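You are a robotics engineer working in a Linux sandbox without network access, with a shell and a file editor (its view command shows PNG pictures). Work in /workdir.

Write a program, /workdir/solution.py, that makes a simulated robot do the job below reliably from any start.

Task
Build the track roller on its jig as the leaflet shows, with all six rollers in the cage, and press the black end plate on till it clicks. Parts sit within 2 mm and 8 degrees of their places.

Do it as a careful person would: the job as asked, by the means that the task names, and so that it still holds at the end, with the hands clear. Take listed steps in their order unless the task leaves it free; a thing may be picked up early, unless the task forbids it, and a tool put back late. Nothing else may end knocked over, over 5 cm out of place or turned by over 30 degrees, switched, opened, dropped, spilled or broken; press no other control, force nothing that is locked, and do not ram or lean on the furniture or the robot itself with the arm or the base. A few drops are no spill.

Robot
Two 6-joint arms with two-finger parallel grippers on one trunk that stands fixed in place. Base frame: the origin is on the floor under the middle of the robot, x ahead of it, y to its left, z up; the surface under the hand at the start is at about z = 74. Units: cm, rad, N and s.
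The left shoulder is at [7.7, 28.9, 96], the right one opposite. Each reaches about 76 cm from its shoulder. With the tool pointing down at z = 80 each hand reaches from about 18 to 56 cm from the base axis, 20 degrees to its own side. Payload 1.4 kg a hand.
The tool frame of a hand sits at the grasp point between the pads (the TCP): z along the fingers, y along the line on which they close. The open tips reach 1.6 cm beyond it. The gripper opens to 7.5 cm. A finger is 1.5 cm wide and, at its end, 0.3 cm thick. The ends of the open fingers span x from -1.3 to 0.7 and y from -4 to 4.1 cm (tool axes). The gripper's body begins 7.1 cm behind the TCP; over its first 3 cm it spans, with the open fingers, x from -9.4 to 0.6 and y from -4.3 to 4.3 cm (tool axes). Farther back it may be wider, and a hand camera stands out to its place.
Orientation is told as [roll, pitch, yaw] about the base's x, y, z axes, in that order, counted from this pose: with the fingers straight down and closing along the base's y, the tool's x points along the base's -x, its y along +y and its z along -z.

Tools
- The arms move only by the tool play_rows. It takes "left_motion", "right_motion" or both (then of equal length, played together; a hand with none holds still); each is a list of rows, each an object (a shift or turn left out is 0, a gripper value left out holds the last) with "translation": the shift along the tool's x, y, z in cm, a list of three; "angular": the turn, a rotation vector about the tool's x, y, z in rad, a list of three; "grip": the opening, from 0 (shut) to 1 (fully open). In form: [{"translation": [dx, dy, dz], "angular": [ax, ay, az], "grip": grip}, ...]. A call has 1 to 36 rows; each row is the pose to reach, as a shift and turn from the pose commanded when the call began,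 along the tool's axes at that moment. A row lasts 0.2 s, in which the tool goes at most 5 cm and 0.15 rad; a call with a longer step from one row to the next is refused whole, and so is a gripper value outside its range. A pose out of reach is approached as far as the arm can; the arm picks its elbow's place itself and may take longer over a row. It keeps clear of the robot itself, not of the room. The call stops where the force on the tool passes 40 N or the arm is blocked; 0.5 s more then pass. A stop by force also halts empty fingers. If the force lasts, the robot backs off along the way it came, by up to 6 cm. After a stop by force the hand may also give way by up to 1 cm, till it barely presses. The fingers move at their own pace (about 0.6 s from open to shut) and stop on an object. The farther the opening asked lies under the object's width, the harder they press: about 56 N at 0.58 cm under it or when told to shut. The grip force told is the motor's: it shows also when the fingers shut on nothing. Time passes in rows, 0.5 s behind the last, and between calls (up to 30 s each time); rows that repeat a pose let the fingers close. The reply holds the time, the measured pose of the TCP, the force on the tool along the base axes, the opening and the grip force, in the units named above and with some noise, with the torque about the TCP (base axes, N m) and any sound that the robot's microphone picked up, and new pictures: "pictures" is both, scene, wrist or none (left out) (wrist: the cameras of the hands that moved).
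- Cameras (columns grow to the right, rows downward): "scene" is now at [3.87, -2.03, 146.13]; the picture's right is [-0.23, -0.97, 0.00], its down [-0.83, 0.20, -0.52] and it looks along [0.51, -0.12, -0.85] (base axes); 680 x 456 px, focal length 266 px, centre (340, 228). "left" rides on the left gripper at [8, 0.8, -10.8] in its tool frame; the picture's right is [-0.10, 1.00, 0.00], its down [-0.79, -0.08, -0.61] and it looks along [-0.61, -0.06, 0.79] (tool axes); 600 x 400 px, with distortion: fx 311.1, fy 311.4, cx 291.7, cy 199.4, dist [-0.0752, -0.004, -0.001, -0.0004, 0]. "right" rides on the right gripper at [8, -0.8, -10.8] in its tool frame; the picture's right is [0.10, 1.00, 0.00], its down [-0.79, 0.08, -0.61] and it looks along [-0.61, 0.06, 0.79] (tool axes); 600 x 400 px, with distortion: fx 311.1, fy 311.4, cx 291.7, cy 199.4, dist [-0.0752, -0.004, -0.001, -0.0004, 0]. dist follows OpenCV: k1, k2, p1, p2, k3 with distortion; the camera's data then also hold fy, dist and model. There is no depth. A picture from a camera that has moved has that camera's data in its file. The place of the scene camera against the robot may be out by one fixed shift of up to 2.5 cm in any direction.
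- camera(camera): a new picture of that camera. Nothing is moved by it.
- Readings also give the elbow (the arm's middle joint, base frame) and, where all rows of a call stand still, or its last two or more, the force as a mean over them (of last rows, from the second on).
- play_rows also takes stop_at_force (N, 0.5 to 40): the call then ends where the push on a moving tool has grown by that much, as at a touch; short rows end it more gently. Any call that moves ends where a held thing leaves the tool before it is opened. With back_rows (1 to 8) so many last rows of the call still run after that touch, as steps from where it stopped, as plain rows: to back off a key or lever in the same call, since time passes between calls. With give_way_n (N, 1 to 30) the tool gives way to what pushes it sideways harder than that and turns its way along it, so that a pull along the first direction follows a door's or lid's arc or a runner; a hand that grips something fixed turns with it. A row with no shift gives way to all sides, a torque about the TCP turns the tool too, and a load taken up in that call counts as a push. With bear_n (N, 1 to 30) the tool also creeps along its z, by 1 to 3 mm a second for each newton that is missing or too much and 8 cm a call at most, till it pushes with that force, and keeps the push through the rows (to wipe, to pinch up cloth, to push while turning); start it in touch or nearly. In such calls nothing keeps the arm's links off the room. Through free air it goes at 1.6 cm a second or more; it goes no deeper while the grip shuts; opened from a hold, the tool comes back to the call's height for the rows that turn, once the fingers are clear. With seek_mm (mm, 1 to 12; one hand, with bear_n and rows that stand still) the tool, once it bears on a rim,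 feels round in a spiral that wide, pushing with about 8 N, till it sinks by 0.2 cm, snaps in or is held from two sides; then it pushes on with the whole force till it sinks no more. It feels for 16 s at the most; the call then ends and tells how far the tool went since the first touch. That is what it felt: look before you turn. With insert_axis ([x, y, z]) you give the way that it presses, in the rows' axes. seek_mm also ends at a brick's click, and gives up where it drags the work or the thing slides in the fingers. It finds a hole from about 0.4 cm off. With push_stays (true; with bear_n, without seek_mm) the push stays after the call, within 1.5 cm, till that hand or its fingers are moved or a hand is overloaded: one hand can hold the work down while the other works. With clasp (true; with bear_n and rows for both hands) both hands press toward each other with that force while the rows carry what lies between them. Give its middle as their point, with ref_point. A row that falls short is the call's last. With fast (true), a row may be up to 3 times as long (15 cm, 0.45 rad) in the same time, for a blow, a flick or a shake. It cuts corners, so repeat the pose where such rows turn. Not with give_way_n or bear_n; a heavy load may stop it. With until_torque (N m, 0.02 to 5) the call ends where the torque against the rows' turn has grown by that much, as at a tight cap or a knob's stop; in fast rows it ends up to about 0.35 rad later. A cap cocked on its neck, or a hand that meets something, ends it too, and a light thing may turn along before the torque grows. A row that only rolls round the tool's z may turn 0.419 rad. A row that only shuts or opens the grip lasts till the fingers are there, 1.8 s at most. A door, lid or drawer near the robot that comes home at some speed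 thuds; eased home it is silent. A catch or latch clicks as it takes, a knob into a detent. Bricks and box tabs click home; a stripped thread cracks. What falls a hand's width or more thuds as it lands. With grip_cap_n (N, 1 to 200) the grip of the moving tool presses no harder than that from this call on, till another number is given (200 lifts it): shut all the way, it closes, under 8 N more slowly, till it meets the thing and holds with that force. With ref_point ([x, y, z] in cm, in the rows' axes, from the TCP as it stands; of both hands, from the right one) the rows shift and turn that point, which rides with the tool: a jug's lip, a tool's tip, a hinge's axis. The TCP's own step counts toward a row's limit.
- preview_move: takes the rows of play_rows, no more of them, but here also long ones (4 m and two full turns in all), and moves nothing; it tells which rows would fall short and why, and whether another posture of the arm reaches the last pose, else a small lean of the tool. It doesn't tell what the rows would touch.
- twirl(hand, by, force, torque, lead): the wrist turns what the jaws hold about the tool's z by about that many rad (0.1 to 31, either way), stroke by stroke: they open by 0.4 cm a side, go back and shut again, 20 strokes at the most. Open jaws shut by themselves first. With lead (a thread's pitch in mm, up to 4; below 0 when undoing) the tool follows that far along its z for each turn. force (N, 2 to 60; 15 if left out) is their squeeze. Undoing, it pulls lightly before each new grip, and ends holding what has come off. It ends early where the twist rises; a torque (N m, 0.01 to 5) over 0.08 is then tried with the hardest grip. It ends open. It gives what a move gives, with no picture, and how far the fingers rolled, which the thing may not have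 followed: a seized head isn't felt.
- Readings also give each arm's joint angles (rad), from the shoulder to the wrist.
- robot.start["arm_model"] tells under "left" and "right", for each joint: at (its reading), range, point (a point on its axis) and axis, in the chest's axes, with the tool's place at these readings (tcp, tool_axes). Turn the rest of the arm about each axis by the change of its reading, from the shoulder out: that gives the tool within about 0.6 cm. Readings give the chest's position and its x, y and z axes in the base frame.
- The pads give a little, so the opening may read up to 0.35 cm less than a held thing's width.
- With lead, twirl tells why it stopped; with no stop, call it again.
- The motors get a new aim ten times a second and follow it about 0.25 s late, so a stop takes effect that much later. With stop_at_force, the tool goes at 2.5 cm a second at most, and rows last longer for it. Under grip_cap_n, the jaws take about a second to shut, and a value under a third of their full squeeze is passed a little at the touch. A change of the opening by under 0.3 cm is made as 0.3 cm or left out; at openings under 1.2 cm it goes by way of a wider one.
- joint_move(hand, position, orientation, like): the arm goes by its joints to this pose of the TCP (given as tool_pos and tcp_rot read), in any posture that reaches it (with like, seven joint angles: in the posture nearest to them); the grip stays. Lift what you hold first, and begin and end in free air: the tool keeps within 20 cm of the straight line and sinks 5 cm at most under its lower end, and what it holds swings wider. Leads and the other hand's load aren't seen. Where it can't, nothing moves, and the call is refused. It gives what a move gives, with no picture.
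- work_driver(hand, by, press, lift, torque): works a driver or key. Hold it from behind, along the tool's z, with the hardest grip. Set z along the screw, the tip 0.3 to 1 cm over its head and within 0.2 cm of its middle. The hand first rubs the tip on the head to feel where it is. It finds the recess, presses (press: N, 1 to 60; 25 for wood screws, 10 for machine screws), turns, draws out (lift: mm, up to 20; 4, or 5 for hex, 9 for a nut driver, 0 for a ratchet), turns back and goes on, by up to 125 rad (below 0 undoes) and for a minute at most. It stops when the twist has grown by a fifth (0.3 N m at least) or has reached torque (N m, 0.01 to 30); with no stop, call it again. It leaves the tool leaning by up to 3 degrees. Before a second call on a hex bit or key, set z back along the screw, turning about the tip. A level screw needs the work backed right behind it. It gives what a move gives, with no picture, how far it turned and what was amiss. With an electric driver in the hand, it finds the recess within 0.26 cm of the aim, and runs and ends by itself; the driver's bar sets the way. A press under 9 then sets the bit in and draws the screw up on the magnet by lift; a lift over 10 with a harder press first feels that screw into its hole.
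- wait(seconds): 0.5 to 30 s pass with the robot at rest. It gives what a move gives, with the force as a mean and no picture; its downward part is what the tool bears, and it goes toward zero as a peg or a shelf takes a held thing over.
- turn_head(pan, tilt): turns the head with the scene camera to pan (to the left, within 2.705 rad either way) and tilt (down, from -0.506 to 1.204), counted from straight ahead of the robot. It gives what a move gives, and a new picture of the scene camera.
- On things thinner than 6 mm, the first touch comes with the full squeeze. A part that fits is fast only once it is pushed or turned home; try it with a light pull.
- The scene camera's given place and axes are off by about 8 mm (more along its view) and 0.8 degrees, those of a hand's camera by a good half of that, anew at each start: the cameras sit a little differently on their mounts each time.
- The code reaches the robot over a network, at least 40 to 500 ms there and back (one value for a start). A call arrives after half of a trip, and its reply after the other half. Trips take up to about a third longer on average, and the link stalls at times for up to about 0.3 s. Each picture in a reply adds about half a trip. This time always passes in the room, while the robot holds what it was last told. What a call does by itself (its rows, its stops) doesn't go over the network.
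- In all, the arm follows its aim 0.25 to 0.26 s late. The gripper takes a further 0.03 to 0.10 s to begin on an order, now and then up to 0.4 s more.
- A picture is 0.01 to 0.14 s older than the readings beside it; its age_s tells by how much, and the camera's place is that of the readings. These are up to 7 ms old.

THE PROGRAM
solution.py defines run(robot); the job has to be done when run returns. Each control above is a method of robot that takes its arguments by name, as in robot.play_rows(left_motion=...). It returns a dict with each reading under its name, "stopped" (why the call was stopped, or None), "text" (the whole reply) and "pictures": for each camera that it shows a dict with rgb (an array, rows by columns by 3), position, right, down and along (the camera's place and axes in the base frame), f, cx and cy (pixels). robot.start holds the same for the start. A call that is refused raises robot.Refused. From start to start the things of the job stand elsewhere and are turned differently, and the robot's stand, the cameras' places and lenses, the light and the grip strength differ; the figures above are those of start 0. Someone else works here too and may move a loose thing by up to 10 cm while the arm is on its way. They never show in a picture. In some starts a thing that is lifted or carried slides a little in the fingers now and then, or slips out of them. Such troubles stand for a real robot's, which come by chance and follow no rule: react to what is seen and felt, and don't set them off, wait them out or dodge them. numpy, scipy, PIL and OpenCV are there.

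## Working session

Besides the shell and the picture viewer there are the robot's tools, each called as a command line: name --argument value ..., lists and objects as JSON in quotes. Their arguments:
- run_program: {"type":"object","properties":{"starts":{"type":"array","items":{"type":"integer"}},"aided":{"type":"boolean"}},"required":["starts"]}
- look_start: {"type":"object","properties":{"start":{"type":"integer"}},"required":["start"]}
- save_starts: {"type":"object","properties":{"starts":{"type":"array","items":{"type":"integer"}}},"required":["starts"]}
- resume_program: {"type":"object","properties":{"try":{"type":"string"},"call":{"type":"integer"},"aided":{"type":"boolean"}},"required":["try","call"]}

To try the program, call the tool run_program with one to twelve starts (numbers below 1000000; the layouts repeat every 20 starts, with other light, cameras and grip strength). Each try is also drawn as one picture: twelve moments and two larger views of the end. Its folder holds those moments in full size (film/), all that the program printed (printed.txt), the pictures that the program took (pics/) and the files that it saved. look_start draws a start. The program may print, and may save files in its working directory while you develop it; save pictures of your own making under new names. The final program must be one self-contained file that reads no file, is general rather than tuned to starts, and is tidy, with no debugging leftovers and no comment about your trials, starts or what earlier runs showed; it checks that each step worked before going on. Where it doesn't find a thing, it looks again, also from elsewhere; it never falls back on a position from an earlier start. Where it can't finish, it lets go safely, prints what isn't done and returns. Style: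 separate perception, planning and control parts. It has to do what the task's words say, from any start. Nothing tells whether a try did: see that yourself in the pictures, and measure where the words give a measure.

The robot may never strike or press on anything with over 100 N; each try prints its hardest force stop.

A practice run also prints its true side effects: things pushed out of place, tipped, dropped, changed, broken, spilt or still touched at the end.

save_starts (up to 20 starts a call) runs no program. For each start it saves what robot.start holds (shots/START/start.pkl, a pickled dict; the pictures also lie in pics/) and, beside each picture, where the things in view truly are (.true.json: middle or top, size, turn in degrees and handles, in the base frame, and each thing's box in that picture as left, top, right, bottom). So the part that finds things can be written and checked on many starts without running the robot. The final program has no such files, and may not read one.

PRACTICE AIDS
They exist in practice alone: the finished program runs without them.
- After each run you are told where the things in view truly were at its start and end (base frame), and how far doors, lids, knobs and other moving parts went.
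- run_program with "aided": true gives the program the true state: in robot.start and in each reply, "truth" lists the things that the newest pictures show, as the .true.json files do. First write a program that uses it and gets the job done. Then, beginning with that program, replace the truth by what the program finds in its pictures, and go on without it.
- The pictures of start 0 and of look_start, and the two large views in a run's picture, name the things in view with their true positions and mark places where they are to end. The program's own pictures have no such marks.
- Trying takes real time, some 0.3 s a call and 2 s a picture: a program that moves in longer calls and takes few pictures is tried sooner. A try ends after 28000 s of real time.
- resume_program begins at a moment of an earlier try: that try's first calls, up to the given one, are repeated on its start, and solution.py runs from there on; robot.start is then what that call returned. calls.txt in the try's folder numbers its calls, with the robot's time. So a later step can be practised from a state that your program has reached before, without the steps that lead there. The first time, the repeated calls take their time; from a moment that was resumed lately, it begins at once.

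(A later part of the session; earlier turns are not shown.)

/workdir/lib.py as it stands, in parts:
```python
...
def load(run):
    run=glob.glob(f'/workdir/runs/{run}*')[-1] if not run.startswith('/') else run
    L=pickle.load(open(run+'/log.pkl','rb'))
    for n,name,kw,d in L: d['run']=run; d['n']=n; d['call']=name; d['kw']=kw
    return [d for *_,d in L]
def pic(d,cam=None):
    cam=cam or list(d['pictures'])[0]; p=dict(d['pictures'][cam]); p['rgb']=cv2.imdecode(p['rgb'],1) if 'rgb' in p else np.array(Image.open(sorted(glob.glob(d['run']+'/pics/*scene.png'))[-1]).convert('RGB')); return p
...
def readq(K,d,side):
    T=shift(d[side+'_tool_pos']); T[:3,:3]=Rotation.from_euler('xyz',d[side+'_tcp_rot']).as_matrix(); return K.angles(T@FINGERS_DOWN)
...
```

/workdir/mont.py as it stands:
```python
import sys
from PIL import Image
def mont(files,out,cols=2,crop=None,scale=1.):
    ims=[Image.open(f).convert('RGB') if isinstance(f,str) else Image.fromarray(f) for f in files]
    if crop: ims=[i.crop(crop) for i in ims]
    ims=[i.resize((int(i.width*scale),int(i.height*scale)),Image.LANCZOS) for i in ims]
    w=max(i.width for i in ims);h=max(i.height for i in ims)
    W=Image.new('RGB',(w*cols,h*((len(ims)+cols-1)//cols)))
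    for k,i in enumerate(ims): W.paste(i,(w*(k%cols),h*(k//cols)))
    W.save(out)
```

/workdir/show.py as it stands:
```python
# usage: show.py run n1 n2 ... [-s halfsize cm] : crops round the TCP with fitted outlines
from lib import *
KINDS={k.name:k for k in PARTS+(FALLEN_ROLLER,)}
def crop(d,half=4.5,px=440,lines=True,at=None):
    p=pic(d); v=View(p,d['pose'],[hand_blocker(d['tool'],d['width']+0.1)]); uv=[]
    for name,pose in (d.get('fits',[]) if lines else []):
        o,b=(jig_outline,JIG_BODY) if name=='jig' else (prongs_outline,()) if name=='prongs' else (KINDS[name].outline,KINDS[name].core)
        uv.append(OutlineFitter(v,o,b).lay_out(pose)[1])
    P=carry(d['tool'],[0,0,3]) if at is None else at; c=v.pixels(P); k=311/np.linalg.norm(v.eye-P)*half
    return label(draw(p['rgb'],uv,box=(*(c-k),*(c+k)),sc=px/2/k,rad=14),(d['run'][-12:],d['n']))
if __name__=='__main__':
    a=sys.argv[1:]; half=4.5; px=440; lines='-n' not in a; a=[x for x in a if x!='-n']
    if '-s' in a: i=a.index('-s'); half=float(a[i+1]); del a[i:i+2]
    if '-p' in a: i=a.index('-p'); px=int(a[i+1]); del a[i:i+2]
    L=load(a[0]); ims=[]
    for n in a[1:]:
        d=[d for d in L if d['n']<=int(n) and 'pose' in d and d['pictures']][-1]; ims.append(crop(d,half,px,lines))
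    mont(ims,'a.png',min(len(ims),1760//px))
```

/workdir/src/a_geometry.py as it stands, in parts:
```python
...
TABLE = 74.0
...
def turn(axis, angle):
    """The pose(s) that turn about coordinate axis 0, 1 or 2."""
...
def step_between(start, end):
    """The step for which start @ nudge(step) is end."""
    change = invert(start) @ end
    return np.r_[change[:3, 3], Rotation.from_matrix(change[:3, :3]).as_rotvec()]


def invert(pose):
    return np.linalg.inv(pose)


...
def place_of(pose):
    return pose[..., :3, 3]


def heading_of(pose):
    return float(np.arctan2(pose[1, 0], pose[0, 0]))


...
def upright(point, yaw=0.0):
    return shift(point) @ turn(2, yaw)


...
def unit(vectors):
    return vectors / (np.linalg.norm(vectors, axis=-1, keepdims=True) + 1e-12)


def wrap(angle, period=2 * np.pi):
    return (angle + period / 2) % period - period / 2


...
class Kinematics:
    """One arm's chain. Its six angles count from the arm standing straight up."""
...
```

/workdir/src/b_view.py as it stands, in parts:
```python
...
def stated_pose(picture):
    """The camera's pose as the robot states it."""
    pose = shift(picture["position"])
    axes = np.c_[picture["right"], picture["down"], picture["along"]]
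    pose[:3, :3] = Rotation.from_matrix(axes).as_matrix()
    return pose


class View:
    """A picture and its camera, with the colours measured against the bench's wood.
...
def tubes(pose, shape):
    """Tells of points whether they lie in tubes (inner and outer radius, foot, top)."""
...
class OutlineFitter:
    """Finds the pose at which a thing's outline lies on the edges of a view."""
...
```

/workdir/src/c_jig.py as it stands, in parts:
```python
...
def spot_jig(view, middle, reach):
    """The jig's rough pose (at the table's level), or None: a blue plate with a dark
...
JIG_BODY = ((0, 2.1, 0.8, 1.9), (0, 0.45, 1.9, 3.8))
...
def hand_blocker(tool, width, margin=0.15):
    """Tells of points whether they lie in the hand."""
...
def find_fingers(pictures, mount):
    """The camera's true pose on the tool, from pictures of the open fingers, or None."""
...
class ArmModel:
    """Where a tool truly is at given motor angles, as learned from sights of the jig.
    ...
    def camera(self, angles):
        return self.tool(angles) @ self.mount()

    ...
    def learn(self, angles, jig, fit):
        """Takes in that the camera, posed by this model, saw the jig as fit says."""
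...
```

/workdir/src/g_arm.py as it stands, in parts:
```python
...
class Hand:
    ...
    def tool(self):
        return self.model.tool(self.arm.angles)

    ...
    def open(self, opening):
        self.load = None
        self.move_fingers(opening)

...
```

View /workdir/start0/pics/000_scene.png

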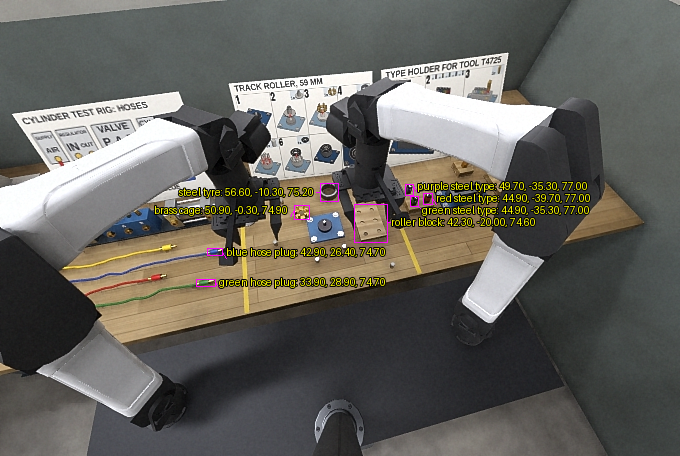

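```bash
cd /workdir && ls runs | tail -5 && ls runs/017* && cat runs/017*/dbg.txt | cut -c1-170 | sed -n 1,140p
```

```text
013_start3
014_start3
015_start105
016_start105
017_start105
calls.txt
dbg.txt
film
film.png
log.pkl
pics
printed.txt
solution.py
34 calibrated right 10 [0.4 0.6 0.4 0.3 0.4 0.1]
66 calibrated left 10 [0.2 0.4 0.4 0.2 0.4 0.1]
70 recognise inner race [[1.00 [-0.2 0.0 0.0]]]
70 locate inner race 0.94 1.00 [-0.0 -0.1 -0.0 -0.0]
70 TAKE inner race [31.2 14.3 74.0] left 1.10 [350.0 8.0] [30.0 8.0]
74 locate inner race 0.96 0.90 [0.1 0.0 -0.0 0.0]
74   off [-1.1 0.3 -0.1]
77 locate inner race 0.96 0.90 [-0.0 0.0 -0.0 0.0]
77   off [-1.2 0.1 -2.4]
79   shut 2.02 [-0.4 -0.1 -0.3]
80 load 0.80 0.73 [-0.2 -0.0 -0.2 -0.1 -0.0 -0.0]
84 jig 0.94 0.74 [-0.6 0.4 -0.6 -0.1 0.1 0.1]
84 load 0.67 0.71 [-2.5 0.3 1.1 -0.0 -2.5 0.0]
84   off [-4.5 -5.4 33.0]
90 jig 0.93 0.68 [-0.5 0.0 -0.7 -0.2 -0.1 0.0]
90 load 0.63 0.70 [2.0 -0.1 0.2 -0.0 0.1 0.0]
90   off [2.1 0.8 24.3]
96 jig 0.93 0.70 [-0.6 0.1 -0.7 -0.2 -0.0 0.0]
96 load 0.61 0.71 [-2.1 0.1 -0.0 -0.0 -0.1 0.0]
96   off [-1.8 -0.5 24.3]
100 jig 0.90 0.68 [-0.3 0.2 -0.6 -0.1 -0.1 0.0]
100 load 0.64 0.70 [2.1 -0.0 0.1 -0.1 0.1 0.0]
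100   off [2.3 0.3 23.7]
104 jig 0.94 0.70 [-0.3 0.2 -0.8 -0.1 -0.1 0.1]
104 load 0.62 0.70 [-0.1 -0.1 0.0 -0.0 0.1 0.0]
104   off [-0.0 -0.2 24.1]
105   in [-1.4 -0.2 3.3] [-0.20 -0.60 3.70]
110 jig 0.95 0.68 [-0.3 0.2 -0.6 -0.2 -0.0 -0.1]
110 load 0.68 0.71 [-1.0 0.0 -1.1 -0.1 -2.1 -0.0]
110   off [1.7 -4.5 38.2]
113 jig 0.91 0.69 [-0.3 0.2 -0.5 -0.2 -0.2 0.0]
113 load 0.59 0.73 [2.1 -0.2 -0.1 0.0 0.0 -0.0]
113   off [2.1 0.1 22.4]
116 jig 0.93 0.69 [-0.5 0.1 -0.3 -0.1 -0.1 0.0]
116 load 0.61 0.73 [0.1 -0.0 -0.2 0.0 0.0 0.0]
116   off [0.3 -0.5 23.2]
117   in [-0.3 0.2 5.3] [-0.30 0.40 3.80]
122 jig 0.93 0.72 [-0.2 0.3 -0.5 -0.1 -0.0 -0.0]
122 load 0.60 0.73 [0.2 -0.1 -1.1 -0.0 1.0 0.0]
122   off [1.2 -3.2 36.7]
128 jig 0.93 0.70 [-0.5 0.1 -0.6 -0.2 -0.1 -0.0]
128 load 0.64 0.73 [-0.0 0.1 0.0 0.0 0.0 -0.0]
128   off [0.5 0.1 25.7]
129   in [0.1 -0.1 2.7] [-0.50 -0.30 1.10]
137 recognise cage [[1.00 [0.0 0.8 0.0]]]
137 locate cage 0.59 1.00 [0.7 0.0 0.0 -0.0]
137 TAKE cage [52.7 12.0 74.0] left 2.40 [237.5 0.0] [30.4 0.0]
142 locate cage 0.61 1.00 [-0.0 0.1 0.0 -0.0]
142   off [0.1 -3.2 4.7]
144 locate cage 0.59 1.00 [0.0 -0.0 0.0 -0.0]
144   off [0.1 -0.6 -0.3]
146   shut 4.42 [0.6 -0.4 0.1]
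147 load 0.62 0.93 [-0.0 0.0 -0.1 0.0 -0.1 -0.1]
152 jig 0.81 0.62 [-0.5 0.2 -0.7 -0.0 -0.0 -0.0]
152 load 0.60 0.92 [0.4 -0.0 -0.5 -0.0 -0.7 0.1]
152   off [-2.6 0.4 35.1]
158 jig 0.87 0.61 [-0.4 0.4 -0.8 0.0 0.1 -0.1]
158 load 0.60 0.91 [0.0 -0.0 -0.1 -0.0 0.0 0.1]
158   off [-0.4 -0.4 38.8]
160 jig 0.86 0.60 [-0.4 0.1 -0.8 0.0 0.0 0.0]
160 load 0.63 0.90 [0.0 -0.0 0.1 -0.0 -0.1 -0.1]
160   off [0.2 0.0 37.9]
161   in [-0.0 0.2 1.0] [0.40 -0.40 4.30]
169 recognise tyre [[0.77 [-0.2 0.4 0.0]]]
169 locate tyre 0.68 1.00 [0.1 -0.0 -0.0 0.0]
169 TAKE tyre [41.3 26.4 74.0] left 1.10 [10.0 8.0] [30.0 8.0]
173 locate tyre 0.53 1.00 [-0.1 -0.0 -0.0 0.0]
173   off [0.2 -0.6 1.0]
175   shut 5.82 [1.0 -0.1 0.3]
176 load 0.55 0.94 [-0.9 0.2 -0.3 0.0 0.1 -0.0]
180 jig 0.81 0.66 [0.0 0.2 -0.6 -0.0 0.0 0.1]
180 load 0.59 0.96 [0.9 0.2 0.9 -0.3 0.3 -0.0]
180   off [1.4 -1.4 33.3]
184 jig 0.86 0.69 [-0.3 0.0 -0.6 -0.1 -0.1 -0.0]
184 load 0.60 0.94 [-0.2 -0.4 0.2 0.2 0.1 0.0]
184   off [-0.2 -0.7 25.3]
188 jig 0.85 0.69 [-0.4 0.3 -0.4 -0.0 -0.0 0.1]
188 load 0.57 0.94 [-0.2 0.1 0.2 0.1 0.1 -0.0]
188   off [0.0 0.1 25.1]
189   in [-0.5 -0.5 2.5] [0.50 0.10 3.30]
198 recognise roller [[0.93 [0.2 0.2 0.0]]]
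198 locate roller 0.60 1.00 [-0.0 -0.1 -0.0 0.0]
198 TAKE roller [52.2 -5.7 74.0] right 2.80 [30.0 22.0] [30.0 22.0]
202 locate roller 0.62 1.00 [-0.3 -0.1 0.0 -0.0]
202   off [5.0 4.4 10.8]
204 locate roller 0.56 1.00 [0.0 0.0 0.0 0.0]
204   off [0.5 -0.1 0.8]
206   shut 1.05 [-0.0 0.2 -0.1]
207 load 0.30 0.50 [-0.0 0.1 -0.0 -0.0 0.0 -0.0]
211 jig 0.87 0.61 [0.0 0.4 -1.1 0.1 -0.0 -0.1]
211 load 0.58 0.50 [1.1 0.0 -0.2 -0.0 0.2 -0.0]
211   off [-0.1 -4.8 32.6]
215 jig 0.87 0.65 [-0.1 0.4 -1.0 -0.0 0.0 -0.2]
215 load 0.57 0.58 [-0.4 0.6 -0.1 -0.0 0.0 -0.0]
215   off [-0.4 0.8 21.2]
220 jig 0.86 0.64 [0.1 0.1 -0.8 0.1 -0.0 -0.1]
220 load 0.64 0.58 [0.2 -0.0 0.0 0.0 0.0 -0.0]
220   off [0.9 0.1 23.6]
224 jig 0.88 0.65 [0.2 0.1 -0.7 0.1 -0.0 -0.2]
224 load 0.57 0.58 [-0.2 0.2 -0.0 -0.0 0.0 -0.0]
224   off [-0.8 0.4 21.5]
227 jig 0.86 0.64 [0.3 0.2 -1.0 0.2 0.0 -0.2]
227 load 0.61 0.58 [-0.0 0.1 -0.0 -0.0 0.0 -0.0]
227   off [0.0 0.5 22.8]
228   in [-0.5 0.7 11.0] [-1.90 -1.30 9.60]
233 jig 0.90 0.56 [0.4 0.2 -0.8 0.1 0.1 -0.1]
233 load 0.60 0.58 [0.3 -0.1 -0.1 0.0 0.1 0.0]
233   off [2.0 1.2 37.2]
236 jig 0.86 0.64 [0.2 0.2 -0.7 0.1 -0.1 -0.1]
236 load 0.57 0.58 [-0.3 0.2 -0.1 -0.0 0.0 -0.0]
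236   off [0.2 -0.1 21.6]
237   in [-1.5 -0.9 -1.2] [0.80 -0.50 0.80]
246 recognise roller [[0.97 [0.0 0.0 0.0]]]
246 locate roller 0.74 1.00 [0.0 -0.0 -0.0 -0.0]
246 TAKE roller [42.6 16.6 74.0] left 2.50 [350.0 15.0] [330.0 15.0]
250 locate roller 0.54 1.00 [-0.2 0.1 -0.0 0.0]
250   off [3.3 0.1 2.6]
253 locate roller 0.56 1.00 [0.0 -0.0 -0.0 -0.0]
253   off [-1.0 0.3 0.4]
255   shut 1.05 [0.6 0.1 0.4]
256 load 0.59 0.50 [-0.7 0.1 -0.0 -0.0 -0.0 -0.0]
260 jig 0.89 0.58 [0.1 0.3 -0.9 -0.0 0.1 -0.0]
260 load 0.60 0.50 [-0.4 0.0 0.3 -0.0 -0.1 0.0]
260   off [1.5 -0.6 31.1]
263 jig 0.91 0.61 [-0.1 0.0 -0.7 -0.0 0.1 -0.1]
263 load 0.38 0.58 [0.4 0.4 0.0 -0.0 -0.0 -0.0]
263   off [1.2 0.6 23.3]
268 jig 0.89 0.62 [-0.1 -0.1 -0.8 -0.0 0.1 0.0]
268 load 0.52 0.58 [1.3 -0.3 0.1 0.0 0.0 0.0]
268   off [1.1 0.4 22.4]
270 jig 0.89 0.62 [-0.2 -0.2 -0.9 -0.1 0.1 -0.0]
270 load 0.59 0.50 [-0.0 -0.1 0.0 0.0 -0.0 -0.0]
270   off [0.3 0.3 22.8]
271   in [-0.1 1.1 -0.1] [-0.10 -0.60 1.60]
279 recognise roller [[0.82 [-0.2 0.0 0.0]]]
279 locate roller 0.56 1.00 [0.0 -0.1 -0.0 -0.0]
279 TAKE roller [27.4 5.9 74.0] left 2.60 [290.0 15.0] [270.0 15.0]
283 locate roller 0.71 1.00 [0.1 0.1 0.0 -0.0]
283   off [-1.3 0.1 -0.8]
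285 locate roller 0.79 1.00 [-0.0 0.0 0.0 0.0]
```

View /workdir/runs/017_start105/film.png

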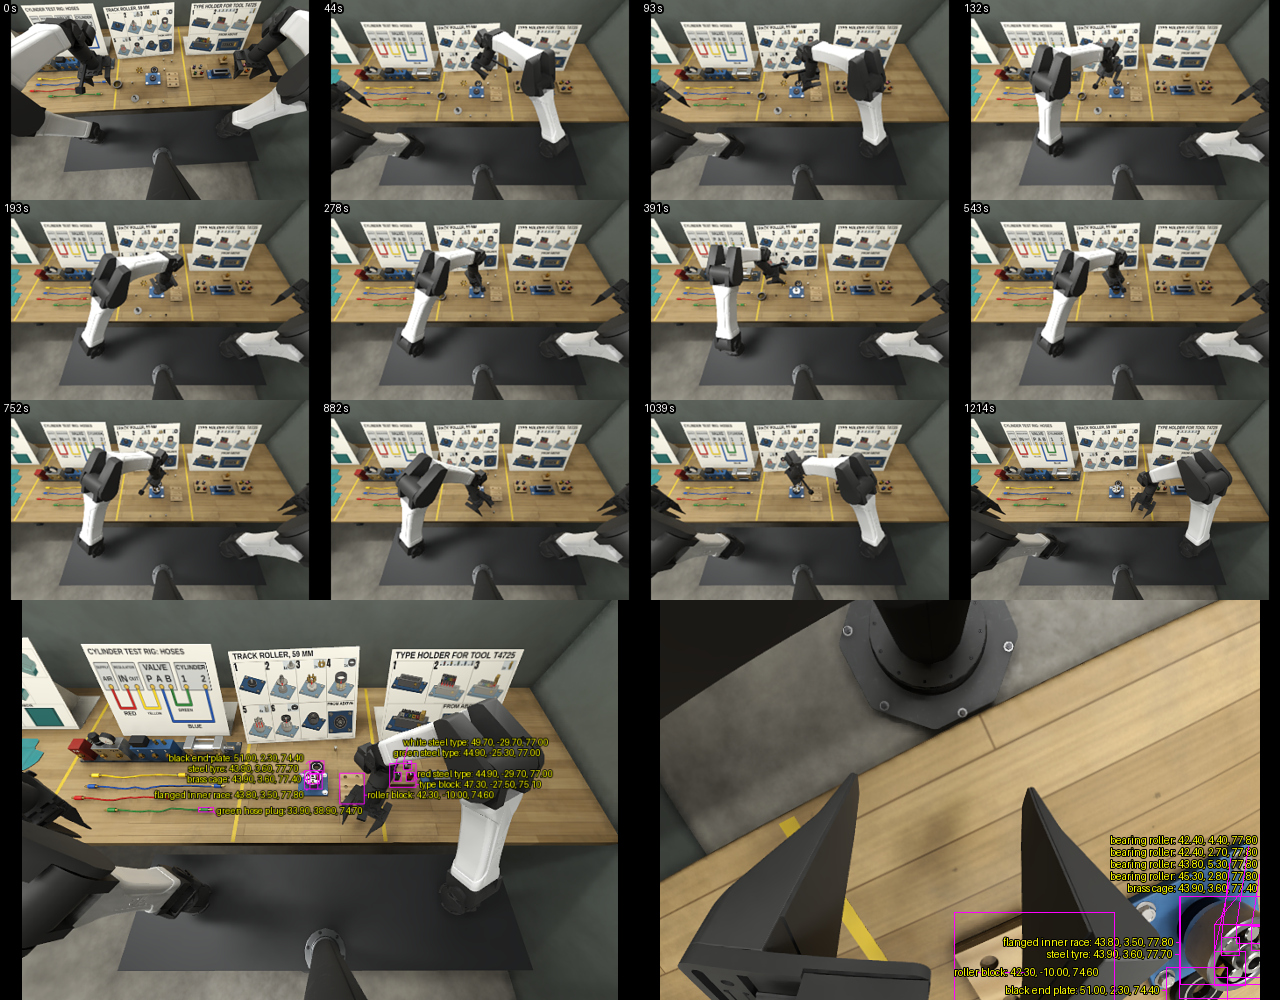

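```bash
cd /workdir && cat runs/017*/dbg.txt | cut -c1-150 | sed -n 140,260p | grep -v " jig " ; cat runs/017*/printed.txt | tail -20; tail -3 runs/017*/calls.txt | cut -c1-200
```

```text
285 locate roller 0.79 1.00 [-0.0 0.0 0.0 0.0]
285   off [0.2 0.4 -0.5]
287   shut 1.05 [0.1 0.3 -0.9]
288 load 0.79 0.50 [-0.4 0.1 -0.0 0.0 -0.0 0.0]
292 load 0.61 0.58 [-0.1 0.1 0.6 -0.0 -0.2 -0.0]
292   off [2.7 2.0 29.4]
297 load 0.64 0.58 [1.4 0.0 0.1 -0.0 0.0 -0.0]
297   off [1.0 -1.0 21.9]
299 load 0.63 0.58 [0.0 -0.0 0.0 -0.0 0.0 0.0]
299   off [0.2 -0.3 23.1]
300   in [0.0 -0.2 0.0] [0.40 1.30 -0.10]
308 recognise roller []
312 recognise roller []
316 recognise roller [[0.54 [0.0 0.0 0.0]]]
316 locate roller 0.63 1.00 [-0.1 -0.1 -0.0 0.0]
316 TAKE roller [30.1 -9.3 74.0] left 2.60 [310.0 15.0] [330.0 15.0]
320 locate roller 0.69 1.00 [0.2 0.1 -0.0 -0.0]
320   off [-0.6 -3.5 6.8]
324 locate roller 0.67 1.00 [-0.0 -0.0 -0.0 0.0]
324   off [0.7 -0.2 0.1]
326   shut 1.05 [1.2 -0.6 -0.6]
327 load 0.50 0.50 [-0.2 -0.1 -0.0 0.0 0.0 -0.0]
331 load 0.76 0.58 [-0.9 0.2 0.4 -0.1 -0.2 -0.0]
331   off [2.0 -2.4 30.6]
334 load 0.61 0.58 [-0.1 0.2 0.0 -0.0 -0.0 0.0]
334   off [-0.1 -0.1 22.4]
335   in [0.6 -0.2 0.3] [0.50 -0.30 0.00]
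344 recognise roller [[0.91 [0.2 -0.2 0.0]]]
344 locate roller 0.77 1.00 [-0.0 0.1 -0.0 0.0]
344 TAKE roller [59.6 -11.7 74.0] right 3.10 [20.0 29.0] [40.0 29.0]
348 locate roller 0.66 1.00 [-0.5 0.0 0.0 -0.0]
348   off [9.2 3.5 13.4]
352 locate roller 0.78 1.00 [-0.1 0.0 0.0 0.0]
352   off [1.6 -0.4 -1.1]
356 locate roller 0.78 1.00 [0.0 -0.0 0.0 0.0]
356   off [0.4 -0.0 -0.6]
358   shut 1.05 [0.9 0.2 -0.6]
359 load 0.73 0.50 [0.1 -0.1 0.0 0.0 0.0 0.0]
363 load 0.51 0.58 [0.4 -0.1 -0.2 0.0 -0.0 0.0]
363   off [-1.3 -1.5 35.5]
366 load 0.61 0.58 [-0.0 -0.2 -0.1 0.0 0.0 0.0]
366   off [-0.2 -0.2 22.9]
367   in [4.1 4.1 11.7] [-0.90 -1.80 5.70]
372 load 0.68 0.58 [0.1 0.1 0.1 -0.0 -0.0 -0.0]
372   off [1.9 -0.7 39.1]
378 load 0.54 0.58 [-0.1 -0.2 -0.1 -0.0 0.0 -0.0]
378   off [-0.3 0.0 22.2]
379   in [4.4 4.7 11.5] [-0.60 -0.90 4.80]
384 load 0.64 0.58 [0.3 0.1 -0.1 -0.0 0.1 -0.0]
384   off [1.1 -0.2 38.7]
387 load 0.54 0.58 [-0.0 0.0 -0.0 -0.0 0.0 -0.0]
387   off [-0.0 0.2 21.4]
388   in [-0.8 -0.4 10.9] [-2.70 -2.20 8.50]
397 recognise roller []
401 recognise roller []
405 recognise roller []
409 recognise roller []
413 recognise roller []
417 recognise roller []
421 recognise roller []
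425 recognise roller []
429 recognise roller []
433 recognise roller []
437 recognise roller []
441 recognise roller []
Not done: no roller is to be found
439 1208.9 s play_rows
440 1212.5 s play_rows
441 1213.5 s play_rows
```

```bash
cd /workdir && cat t17.py; cat t13.py; cat t16.py | head -40; ls runs
```

```text
from lib import *
L=load('017'); D={d['n']:d for d in L}
J=None
class B: pass
fj=[p for n,p in D[227]['fits'] if n=='jig'][0]; jig=upright(np.r_[fj[:2,3],74],heading_of(fj))
b=B(); b.jig=jig; b.built=[Thing(RACE,jig@shift(2*Z)),Thing(TYRE,jig@shift(2.5*Z))]
for n in (229,368,380,389):
    d=D[n]; v=View(pic(d),d['pose'],[hand_blocker(d['tool'],1.2)]); P=d['tool']@d['load'][1]
    f=sight_jig(v,b,P,ROLLER); g=sight_load(v,ROLLER,P,False)
    loc=place_of(invert(f.pose)@g.pose); print(n,f.support,f.seen,'bottom',loc,np.hypot(*loc[:2]),'z doubt',np.sqrt(np.diag(f.doubt))*10)
ims=[label(pic(D[n])['rgb'],n) for n in (397,401,405,312)]
mont(ims,'a.png',2)
from lib import *
S=pickle.load(open('S.pkl','rb')); ims=[]
KN={'flanged inner race':RACE,'brass cage':CAGE,'steel tyre':TYRE,'black end plate':END_PLATE,'bearing roller':ROLLER}
for s in S:
    t0=time.time(); v=View(s['p'],s['pose']); B=Bench(v,s['jig']); B.survey_jig([View(p,C) for p,C,T in s['wrist'][:10]])
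    T=[t for t in s['things'] if t['name'] in KN]; same=lambda o,t:o.kind.name.split()[-1]==t['name'].split()[-1] and apart(o.foot,t['at'])<1.4 and abs(o.foot[2]-t['z'][0])<0.3
    miss=[(t['name'],carry(invert(s['jig']),t['at']).round(1)) for t in T if not any(same(o,t) for o in B.loose)]
    fa=['%s %.2f (%d,%d)'%(o.kind.name,o.score,*carry(invert(s['jig']),o.foot)[:2]) for o in B.loose if o.score>0.42 and not any(same(o,t) for t in T)]
    print(s['run'],'low',[(o.kind.name,round(o.score,2)) for o in B.loose if o.score<0.7 and any(same(o,t) for t in T)],'miss',miss,'false',fa[:5],len(B.loose))
res={}
for h in pickle.load(open('H.pkl','rb')):
    P=TopView([h['view']],h['foot'],6); near=apart(P.grid.xy,h['foot'])<1.3
    res.setdefault(h['name'],[]).append([P.likeness(k)[near].max() for k in KN.values()])
for k,a in res.items(): print(k,len(a),'min',np.min(a,0).round(2),'max',np.max(a,0).round(2),np.sort(np.max(a,1))[:9].round(2))
from lib import *
H=pickle.load(open('H.pkl','rb'))
def study(kind,samples,zs=.01):
    out=[];res={}
    for v,g in samples:
        F=OutlineFitter(v,kind.outline,kind.core)
        f=F.fit(g,[1,1,zs,.003,.003,.1 if kind is CAGE else 1e-4],0.8,windows=(3,2,2,2)); f2=F.fit(f.pose,[1,1,1,.003,.003,1e-4],0,windows=(2,2,2))
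        eye=carry(invert(f.pose),v.eye); u=unit(eye*[1,1,0]); dd=step_between(g,f.pose)
        out.append(np.r_[f.support,10*dd[:3]@u,10*step_between(g,f2.pose)[2]])
        rows,px,n,_=F.lay_out(f.pose); off,cl=F.find_edges(rows,px,n,2)
        sc=np.abs(((v.pixels(carry(f.pose,rows[:,:3]+0.01*rows[:,6:9]))-px)*n).sum(1))/0.01
        for r,o,c,k in zip(rows,off,cl,sc):
            a=u@r[6:9]; res.setdefault((float(round(np.hypot(*r[:2]),2)),float(r[2].round(2)),'LCH'[int(r[9])]),{}).setdefault('near' if a>0.5 else 'far' if a<-.5 else 'side',[]).append((10*o/k,c))
    out=np.array(out); print(kind.name,len(out),'support',np.sort(out[:,0]).round(2)[:4],'mean',out.mean(0).round(2),'std',out.std(0).round(2))
    for k,d in sorted(res.items()):
        o=[]
        for w in('near','side','far'):
            if w in d:
                a=np.array(d[w]); g=a[a[:,1]>0.8,0]
                if len(g)>5: o.append('%s c%.2f %+.2f~%.2f'%(w,a[:,1].mean(),np.median(g),np.median(np.abs(g-np.median(g)))))
        if kind is not CAGE or k[1]<0.31: print('    ',k,'  '.join(o))
KN={'flanged inner race':RACE,'brass cage':CAGE,'steel tyre':TYRE,'black end plate':END_PLATE,'bearing roller':ROLLER}
if __name__=='__main__':
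  for name,kind in KN.items():
    study(kind,[(View(h['p'],h['view'].pose,[hand_blocker(h['tool'],7.5)]),upright(h['foot'],h['yaw'])) for h in H if h['name']==name])
002_start1
003_start2
004_start2
005_start2
006_start2
006_start22
007_start2
008_start2
009_start2
010_start100
010_start117
011_start100
011_start103
011_start114
011_start117
012_start102
012_start105
012_start107
012_start108
012_start110
012_start113
012_start118
012_start119
013_start3
014_start3
015_start105
016_start105
017_start105
```

```bash
cd /workdir && cat > t18.py <<'E'
from lib import *
L=load('017'); D={d['n']:d for d in L}
fj=[p for n,p in D[227]['fits'] if n=='jig'][0]
import io
S={'left':[],'right':[]}
K={s:Kinematics(L[0],s) for s in S}
# recover jig frame
v=View(pic([d for d in L if d['call']=='turn_head'][0],'scene'),stated_pose(pic([d for d in L if d['call']=='turn_head'][0],'scene')))
rough=spot_jig(v,(42,0),32)
fit=max((OutlineFitter(v,jig_outline,JIG_BODY).fit(rough@turn(2,a),[1,1,1.2,.01,.01,.1],windows=(2,2,1.5,1.5)) for a in (0,np.pi/2)),key=lambda f:f.support)
jig=upright(np.r_[place_of(fit.pose)[:2],TABLE],wrap(heading_of(fit.pose),np.pi)); print(jig[:3,3])
M={}
for s in S:
    A=ArmModel(K[s],invert(K[s].tool(readq(K[s],L[0],s)))@stated_pose(pic(L[0],s)))
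    ds=[d for d in L[1:67] if s in d['pictures']]
    A.bare_mount=find_fingers([pic(d,s) for d in ds],A.bare_mount)
    for d in ds:
        q=readq(K[s],d,s); v=View(pic(d,s),A.camera(q),[hand_blocker(A.tool(q),7.6)]); g=jig
        if not A.sights:
            g=spot_jig(v,jig[:3,3],14); g=g@turn(2,np.pi/2*np.rint(wrap(heading_of(jig)-heading_of(g))/(np.pi/2)))
        f=OutlineFitter(v,jig_outline,JIG_BODY).fit(g,[2,2,1.5,.06,.06,.08],2.0,(-1,0,1),(8,6,4,3,2,2))
        A.learn(q,jig,f); S[s].append((d['n'],q,invert(v.pose)@f.pose,f.doubt))
    M[s]=A
    for d in L[67:]:
        if s in d['pictures'] and 'pose' in d:
            q=readq(K[s],d,s); v=View(pic(d,s),A.camera(q),[hand_blocker(A.tool(q),d['width']+.1)])
            bl=[tubes(jig,((0,2.95,2,4.9),(0,.8,2,5.7)))]+([tubes(d['tool']@d['load'][1],((0,3,0,2.4),))] if d['load'] and d['load'][0]!='roller' else [])
            f=OutlineFitter(v,jig_outline,JIG_BODY,bl).fit(jig,[1,1,1,.03,.03,.03],0.5,windows=(4,3,2,2))
            if f.support>0.7 and f.seen>0.4: S[s].append((d['n'],q,invert(v.pose)@f.pose,f.doubt))
    last=-9
    for n,q,seen,doubt in S[s]:
        if n>67 and n-last<12: continue
        last=n; P=A.camera(q)@seen; ray=unit(place_of(jig)-place_of(A.camera(q)))
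        print(s,n,'d %.1f'%np.linalg.norm(seen[:3,3]),'along %.2f'%(10*(place_of(P)-place_of(jig))@ray),(step_between(jig,P)*[10,10,10,57,57,57]).round(1),(np.sqrt(np.diag(doubt))*[10,10,10,57,57,57]).round(2),A.tool(q)[:3,3].round(0))
pickle.dump((jig,S,{s:(M[s].bare_mount,M[s].errors) for s in M}),open('S17.pkl','wb'))
E
python t18.py
```

```text
[45.46   2.439 74.   ]
left 39 d 28.1 along -0.19 [-0.2  0.1  0.1 -0.3  0.5  0.1] [0.17 0.08 0.37 0.4  0.34 0.14] [40.  6. 89.]
left 42 d 28.0 along -0.08 [ 0.1  0.   0.2 -0.4 -0.3  0. ] [0.42 0.2  0.31 0.17 0.15 0.16] [38. -7. 86.]
left 45 d 22.5 along 0.01 [-0.1  0.8 -0.4  0.1  0.2 -0. ] [0.14 0.16 0.29 0.22 0.23 0.16] [47.  7. 85.]
left 48 d 26.2 along -0.89 [ 0.1 -0.   1.   0.1  0.7  0.2] [0.17 0.1  0.39 0.38 0.35 0.17] [44.  1. 88.]
left 51 d 24.1 along 0.17 [-0.3 -0.5 -0.1  0.   0.2  0. ] [0.26 0.25 0.31 0.18 0.18 0.18] [38.  3. 85.]
left 54 d 26.2 along 0.40 [-0.1 -0.7 -0.1 -0.   0.2 -0.1] [0.17 0.32 0.42 0.21 0.27 0.15] [40.  5. 88.]
left 57 d 30.6 along -0.17 [ 0.   0.1  0.1 -0.1  0.2 -0.1] [0.08 0.33 0.44 0.23 0.34 0.16] [44.  9. 90.]
left 60 d 22.1 along 0.12 [ 0.2  0.2 -0.4  0.1 -0.1 -0.1] [0.09 0.18 0.23 0.16 0.22 0.12] [48.  4. 84.]
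left 63 d 30.8 along -0.70 [-0.1  0.3  0.6  0.   0.2 -0.1] [0.08 0.28 0.42 0.23 0.37 0.15] [41. 10. 91.]
left 66 d 26.6 along -0.03 [-0.2 -0.1  0.1 -0.1 -0.6 -0. ] [0.11 0.07 0.3  0.41 0.38 0.13] [46.  0. 88.]
left 84 d 20.5 along 0.35 [-0.6  0.4 -0.6 -0.1  0.2  0. ] [0.19 0.09 0.27 0.38 0.38 0.12] [45.  2. 82.]
left 96 d 19.7 along 0.35 [-0.7  0.1 -0.7 -0.3  0.1 -0. ] [0.18 0.07 0.24 0.45 0.41 0.12] [45.  2. 81.]
left 110 d 20.9 along 0.45 [-0.3  0.2 -0.6 -0.2  0.2 -0. ] [0.18 0.08 0.28 0.48 0.47 0.14] [46.  2. 83.]
left 122 d 21.1 along 0.48 [-0.1  0.2 -0.5 -0.   0.1 -0. ] [0.18 0.08 0.29 0.52 0.49 0.13] [46.  2. 83.]
left 152 d 21.2 along 0.53 [-0.4  0.2 -0.7  0.  -0.1 -0. ] [0.19 0.08 0.29 0.66 0.58 0.13] [45.  2. 82.]
left 165 d 19.4 along -0.62 [-0.9  0.3  0.4  0.1  0.  -0. ] [0.12 0.07 0.25 0.39 0.29 0.11] [45.  3. 80.]
left 180 d 20.5 along 0.40 [-0.1  0.2 -0.5 -0.3  0.3  0.1] [0.2  0.08 0.28 0.47 0.43 0.13] [46.  2. 82.]
left 193 d 19.5 along -0.42 [ 0.1  0.2  0.6 -0.3  0.   0.1] [0.19 0.07 0.24 0.41 0.36 0.12] [45.  3. 81.]
left 250 d 25.2 along -1.36 [-1.   1.8 -0.8  0.1 -0.2  0.2] [0.34 0.49 0.36 0.17 0.18 0.16] [42. 17. 79.]
left 263 d 21.7 along 0.47 [-0.1  0.  -0.7  0.   0.1 -0.1] [0.26 0.15 0.35 0.37 0.37 0.14] [44.  3. 83.]
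left 275 d 21.8 along 0.46 [ 0.7 -0.6  0.1 -0.3 -0.1 -0.1] [0.26 0.15 0.35 0.37 0.34 0.14] [44.  4. 83.]
left 288 d 27.6 along -1.38 [-2.2 -0.8  0.2 -0.4 -0.1  0.1] [0.76 0.52 0.41 0.21 0.19 0.25] [27.  6. 77.]
left 301 d 19.9 along 0.35 [-0.1 -0.  -0.4 -0.2 -0.  -0.1] [0.06 0.19 0.19 0.25 0.27 0.12] [45.  4. 81.]
right 7 d 26.0 along -0.42 [-0.2 -0.1  0.5 -0.1 -0.4  0. ] [0.12 0.09 0.34 0.4  0.39 0.14] [46.  1. 88.]
right 10 d 26.1 along -0.35 [-0.1 -0.3  0.2 -0.3  0.2  0.2] [0.09 0.24 0.35 0.21 0.31 0.13] [44. -3. 88.]
right 13 d 25.2 along 0.90 [-0.1  0.8 -0.6  0.4  0.3  0.2] [0.13 0.36 0.29 0.14 0.21 0.14] [44. -5. 86.]
right 16 d 26.5 along -0.29 [ 0.1 -0.9 -0.4 -0.1  0.1 -0.1] [0.07 0.28 0.31 0.17 0.29 0.15] [49. -5. 87.]
right 19 d 28.6 along 0.06 [-0.1  0.5  0.3  0.3  0.2 -0. ] [0.26 0.41 0.48 0.2  0.26 0.16] [40. -4. 89.]
right 22 d 26.7 along 0.60 [ 0.8  1.1  0.1  0.6 -0.4 -0.1] [0.23 0.15 0.41 0.3  0.27 0.14] [39.  2. 88.]
right 25 d 24.8 along 0.08 [ 0.3 -0.6 -0.5 -0.   0.3 -0.1] [0.2  0.29 0.33 0.18 0.2  0.15] [46. -6. 87.]
right 28 d 25.7 along -0.56 [-0.4  0.4  0.4  0.3 -0.  -0.1] [0.33 0.07 0.21 0.19 0.14 0.17] [36.  6. 86.]
right 31 d 27.2 along -0.41 [ 0.1 -0.5  0.4  0.3  0.8  0.1] [0.14 0.07 0.34 0.39 0.36 0.14] [44. -4. 90.]
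right 34 d 23.9 along -0.17 [-0.6  0.1  0.   0.8  1.   0.2] [0.12 0.09 0.3  0.34 0.34 0.14] [43. -1. 87.]
right 202 d 18.4 along -0.46 [-0.9 -1.2 -1.  -0.2  0.5  0.1] [0.13 0.3  0.23 0.24 0.23 0.22] [52. -6. 80.]
right 215 d 20.0 along 0.84 [-0.1  0.4 -1.   0.   0.  -0.2] [0.24 0.13 0.25 0.24 0.25 0.12] [44.  1. 83.]
right 227 d 20.2 along 1.13 [ 0.4  0.2 -1.1  0.3 -0.1 -0.2] [0.24 0.13 0.26 0.26 0.25 0.13] [44.  1. 83.]
right 241 d 20.0 along -0.37 [ 0.4  0.3  1.   0.1  0.  -0.2] [0.26 0.14 0.26 0.24 0.24 0.12] [43.  1. 83.]
right 389 d 16.5 along 1.52 [ 0.   0.2 -1.9  0.4 -0.  -0.1] [0.15 0.13 0.19 0.26 0.3  0.22] [46.  3. 82.]
right 437 d 26.8 along -0.14 [-1.1  1.1 -0.5 -0.2 -0.4 -0.2] [0.61 0.37 0.74 0.33 0.37 0.22] [31. -6. 81.]
```

```bash
cd /workdir && python show.py 017 133 165 193 241 275 304 339 393 -s 5 -n
```

```text
(no output)
```

View /workdir/a.png

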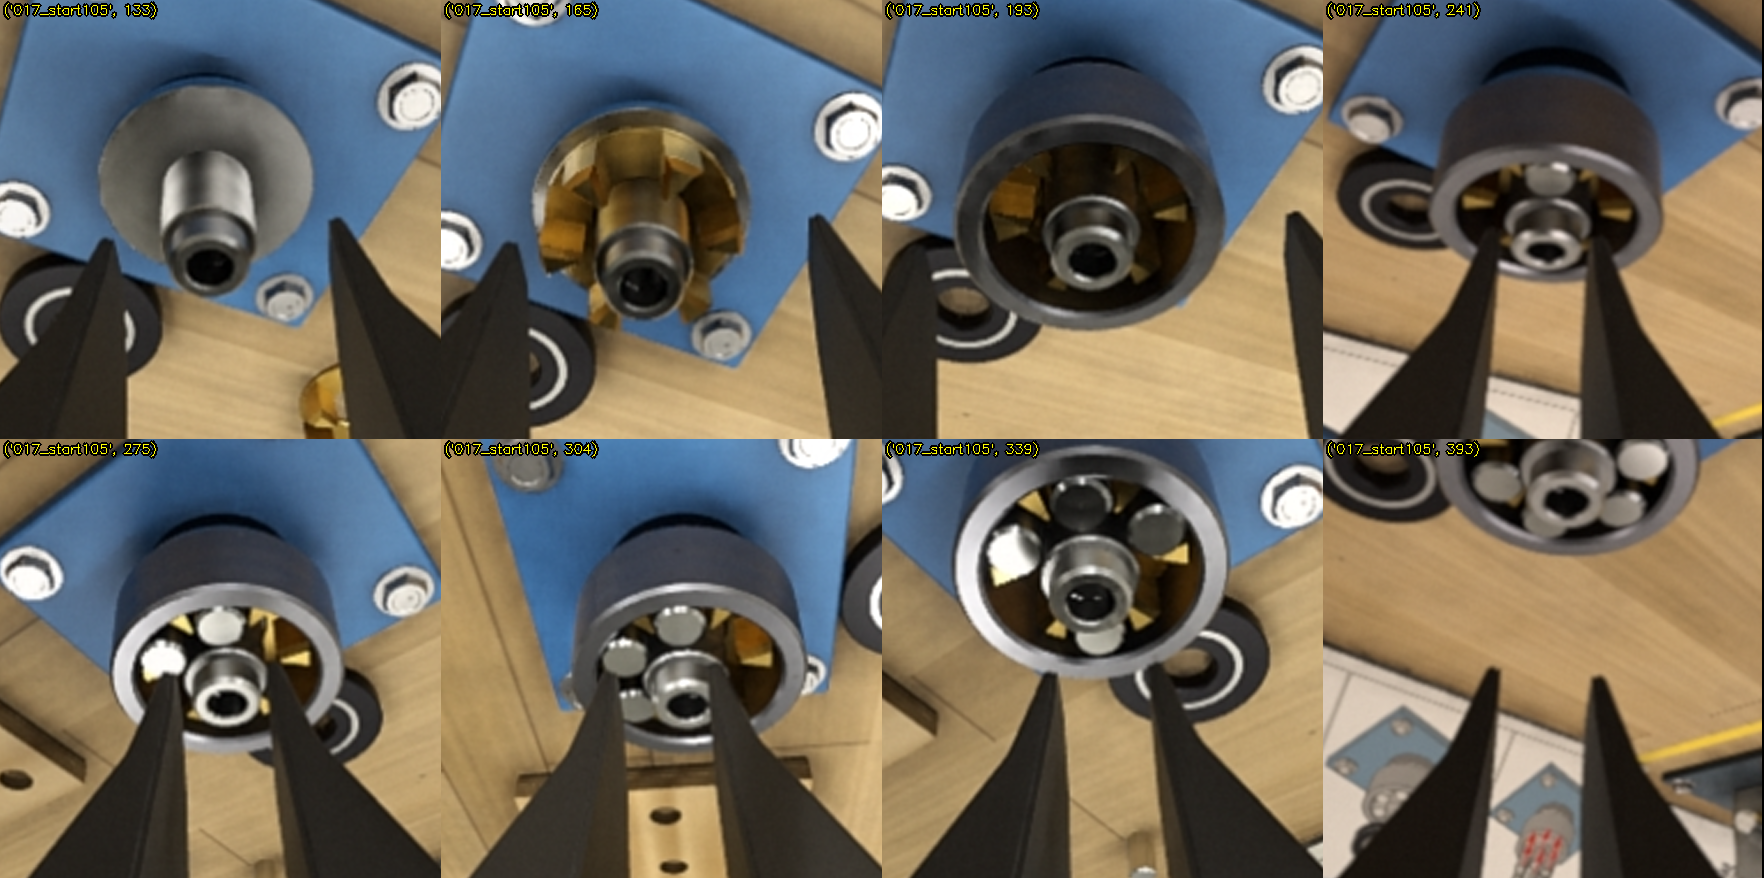

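```bash
cd /workdir && python show.py 017 80 90 96 128 -s 4.2 -p 440
```

```text
(no output)
```

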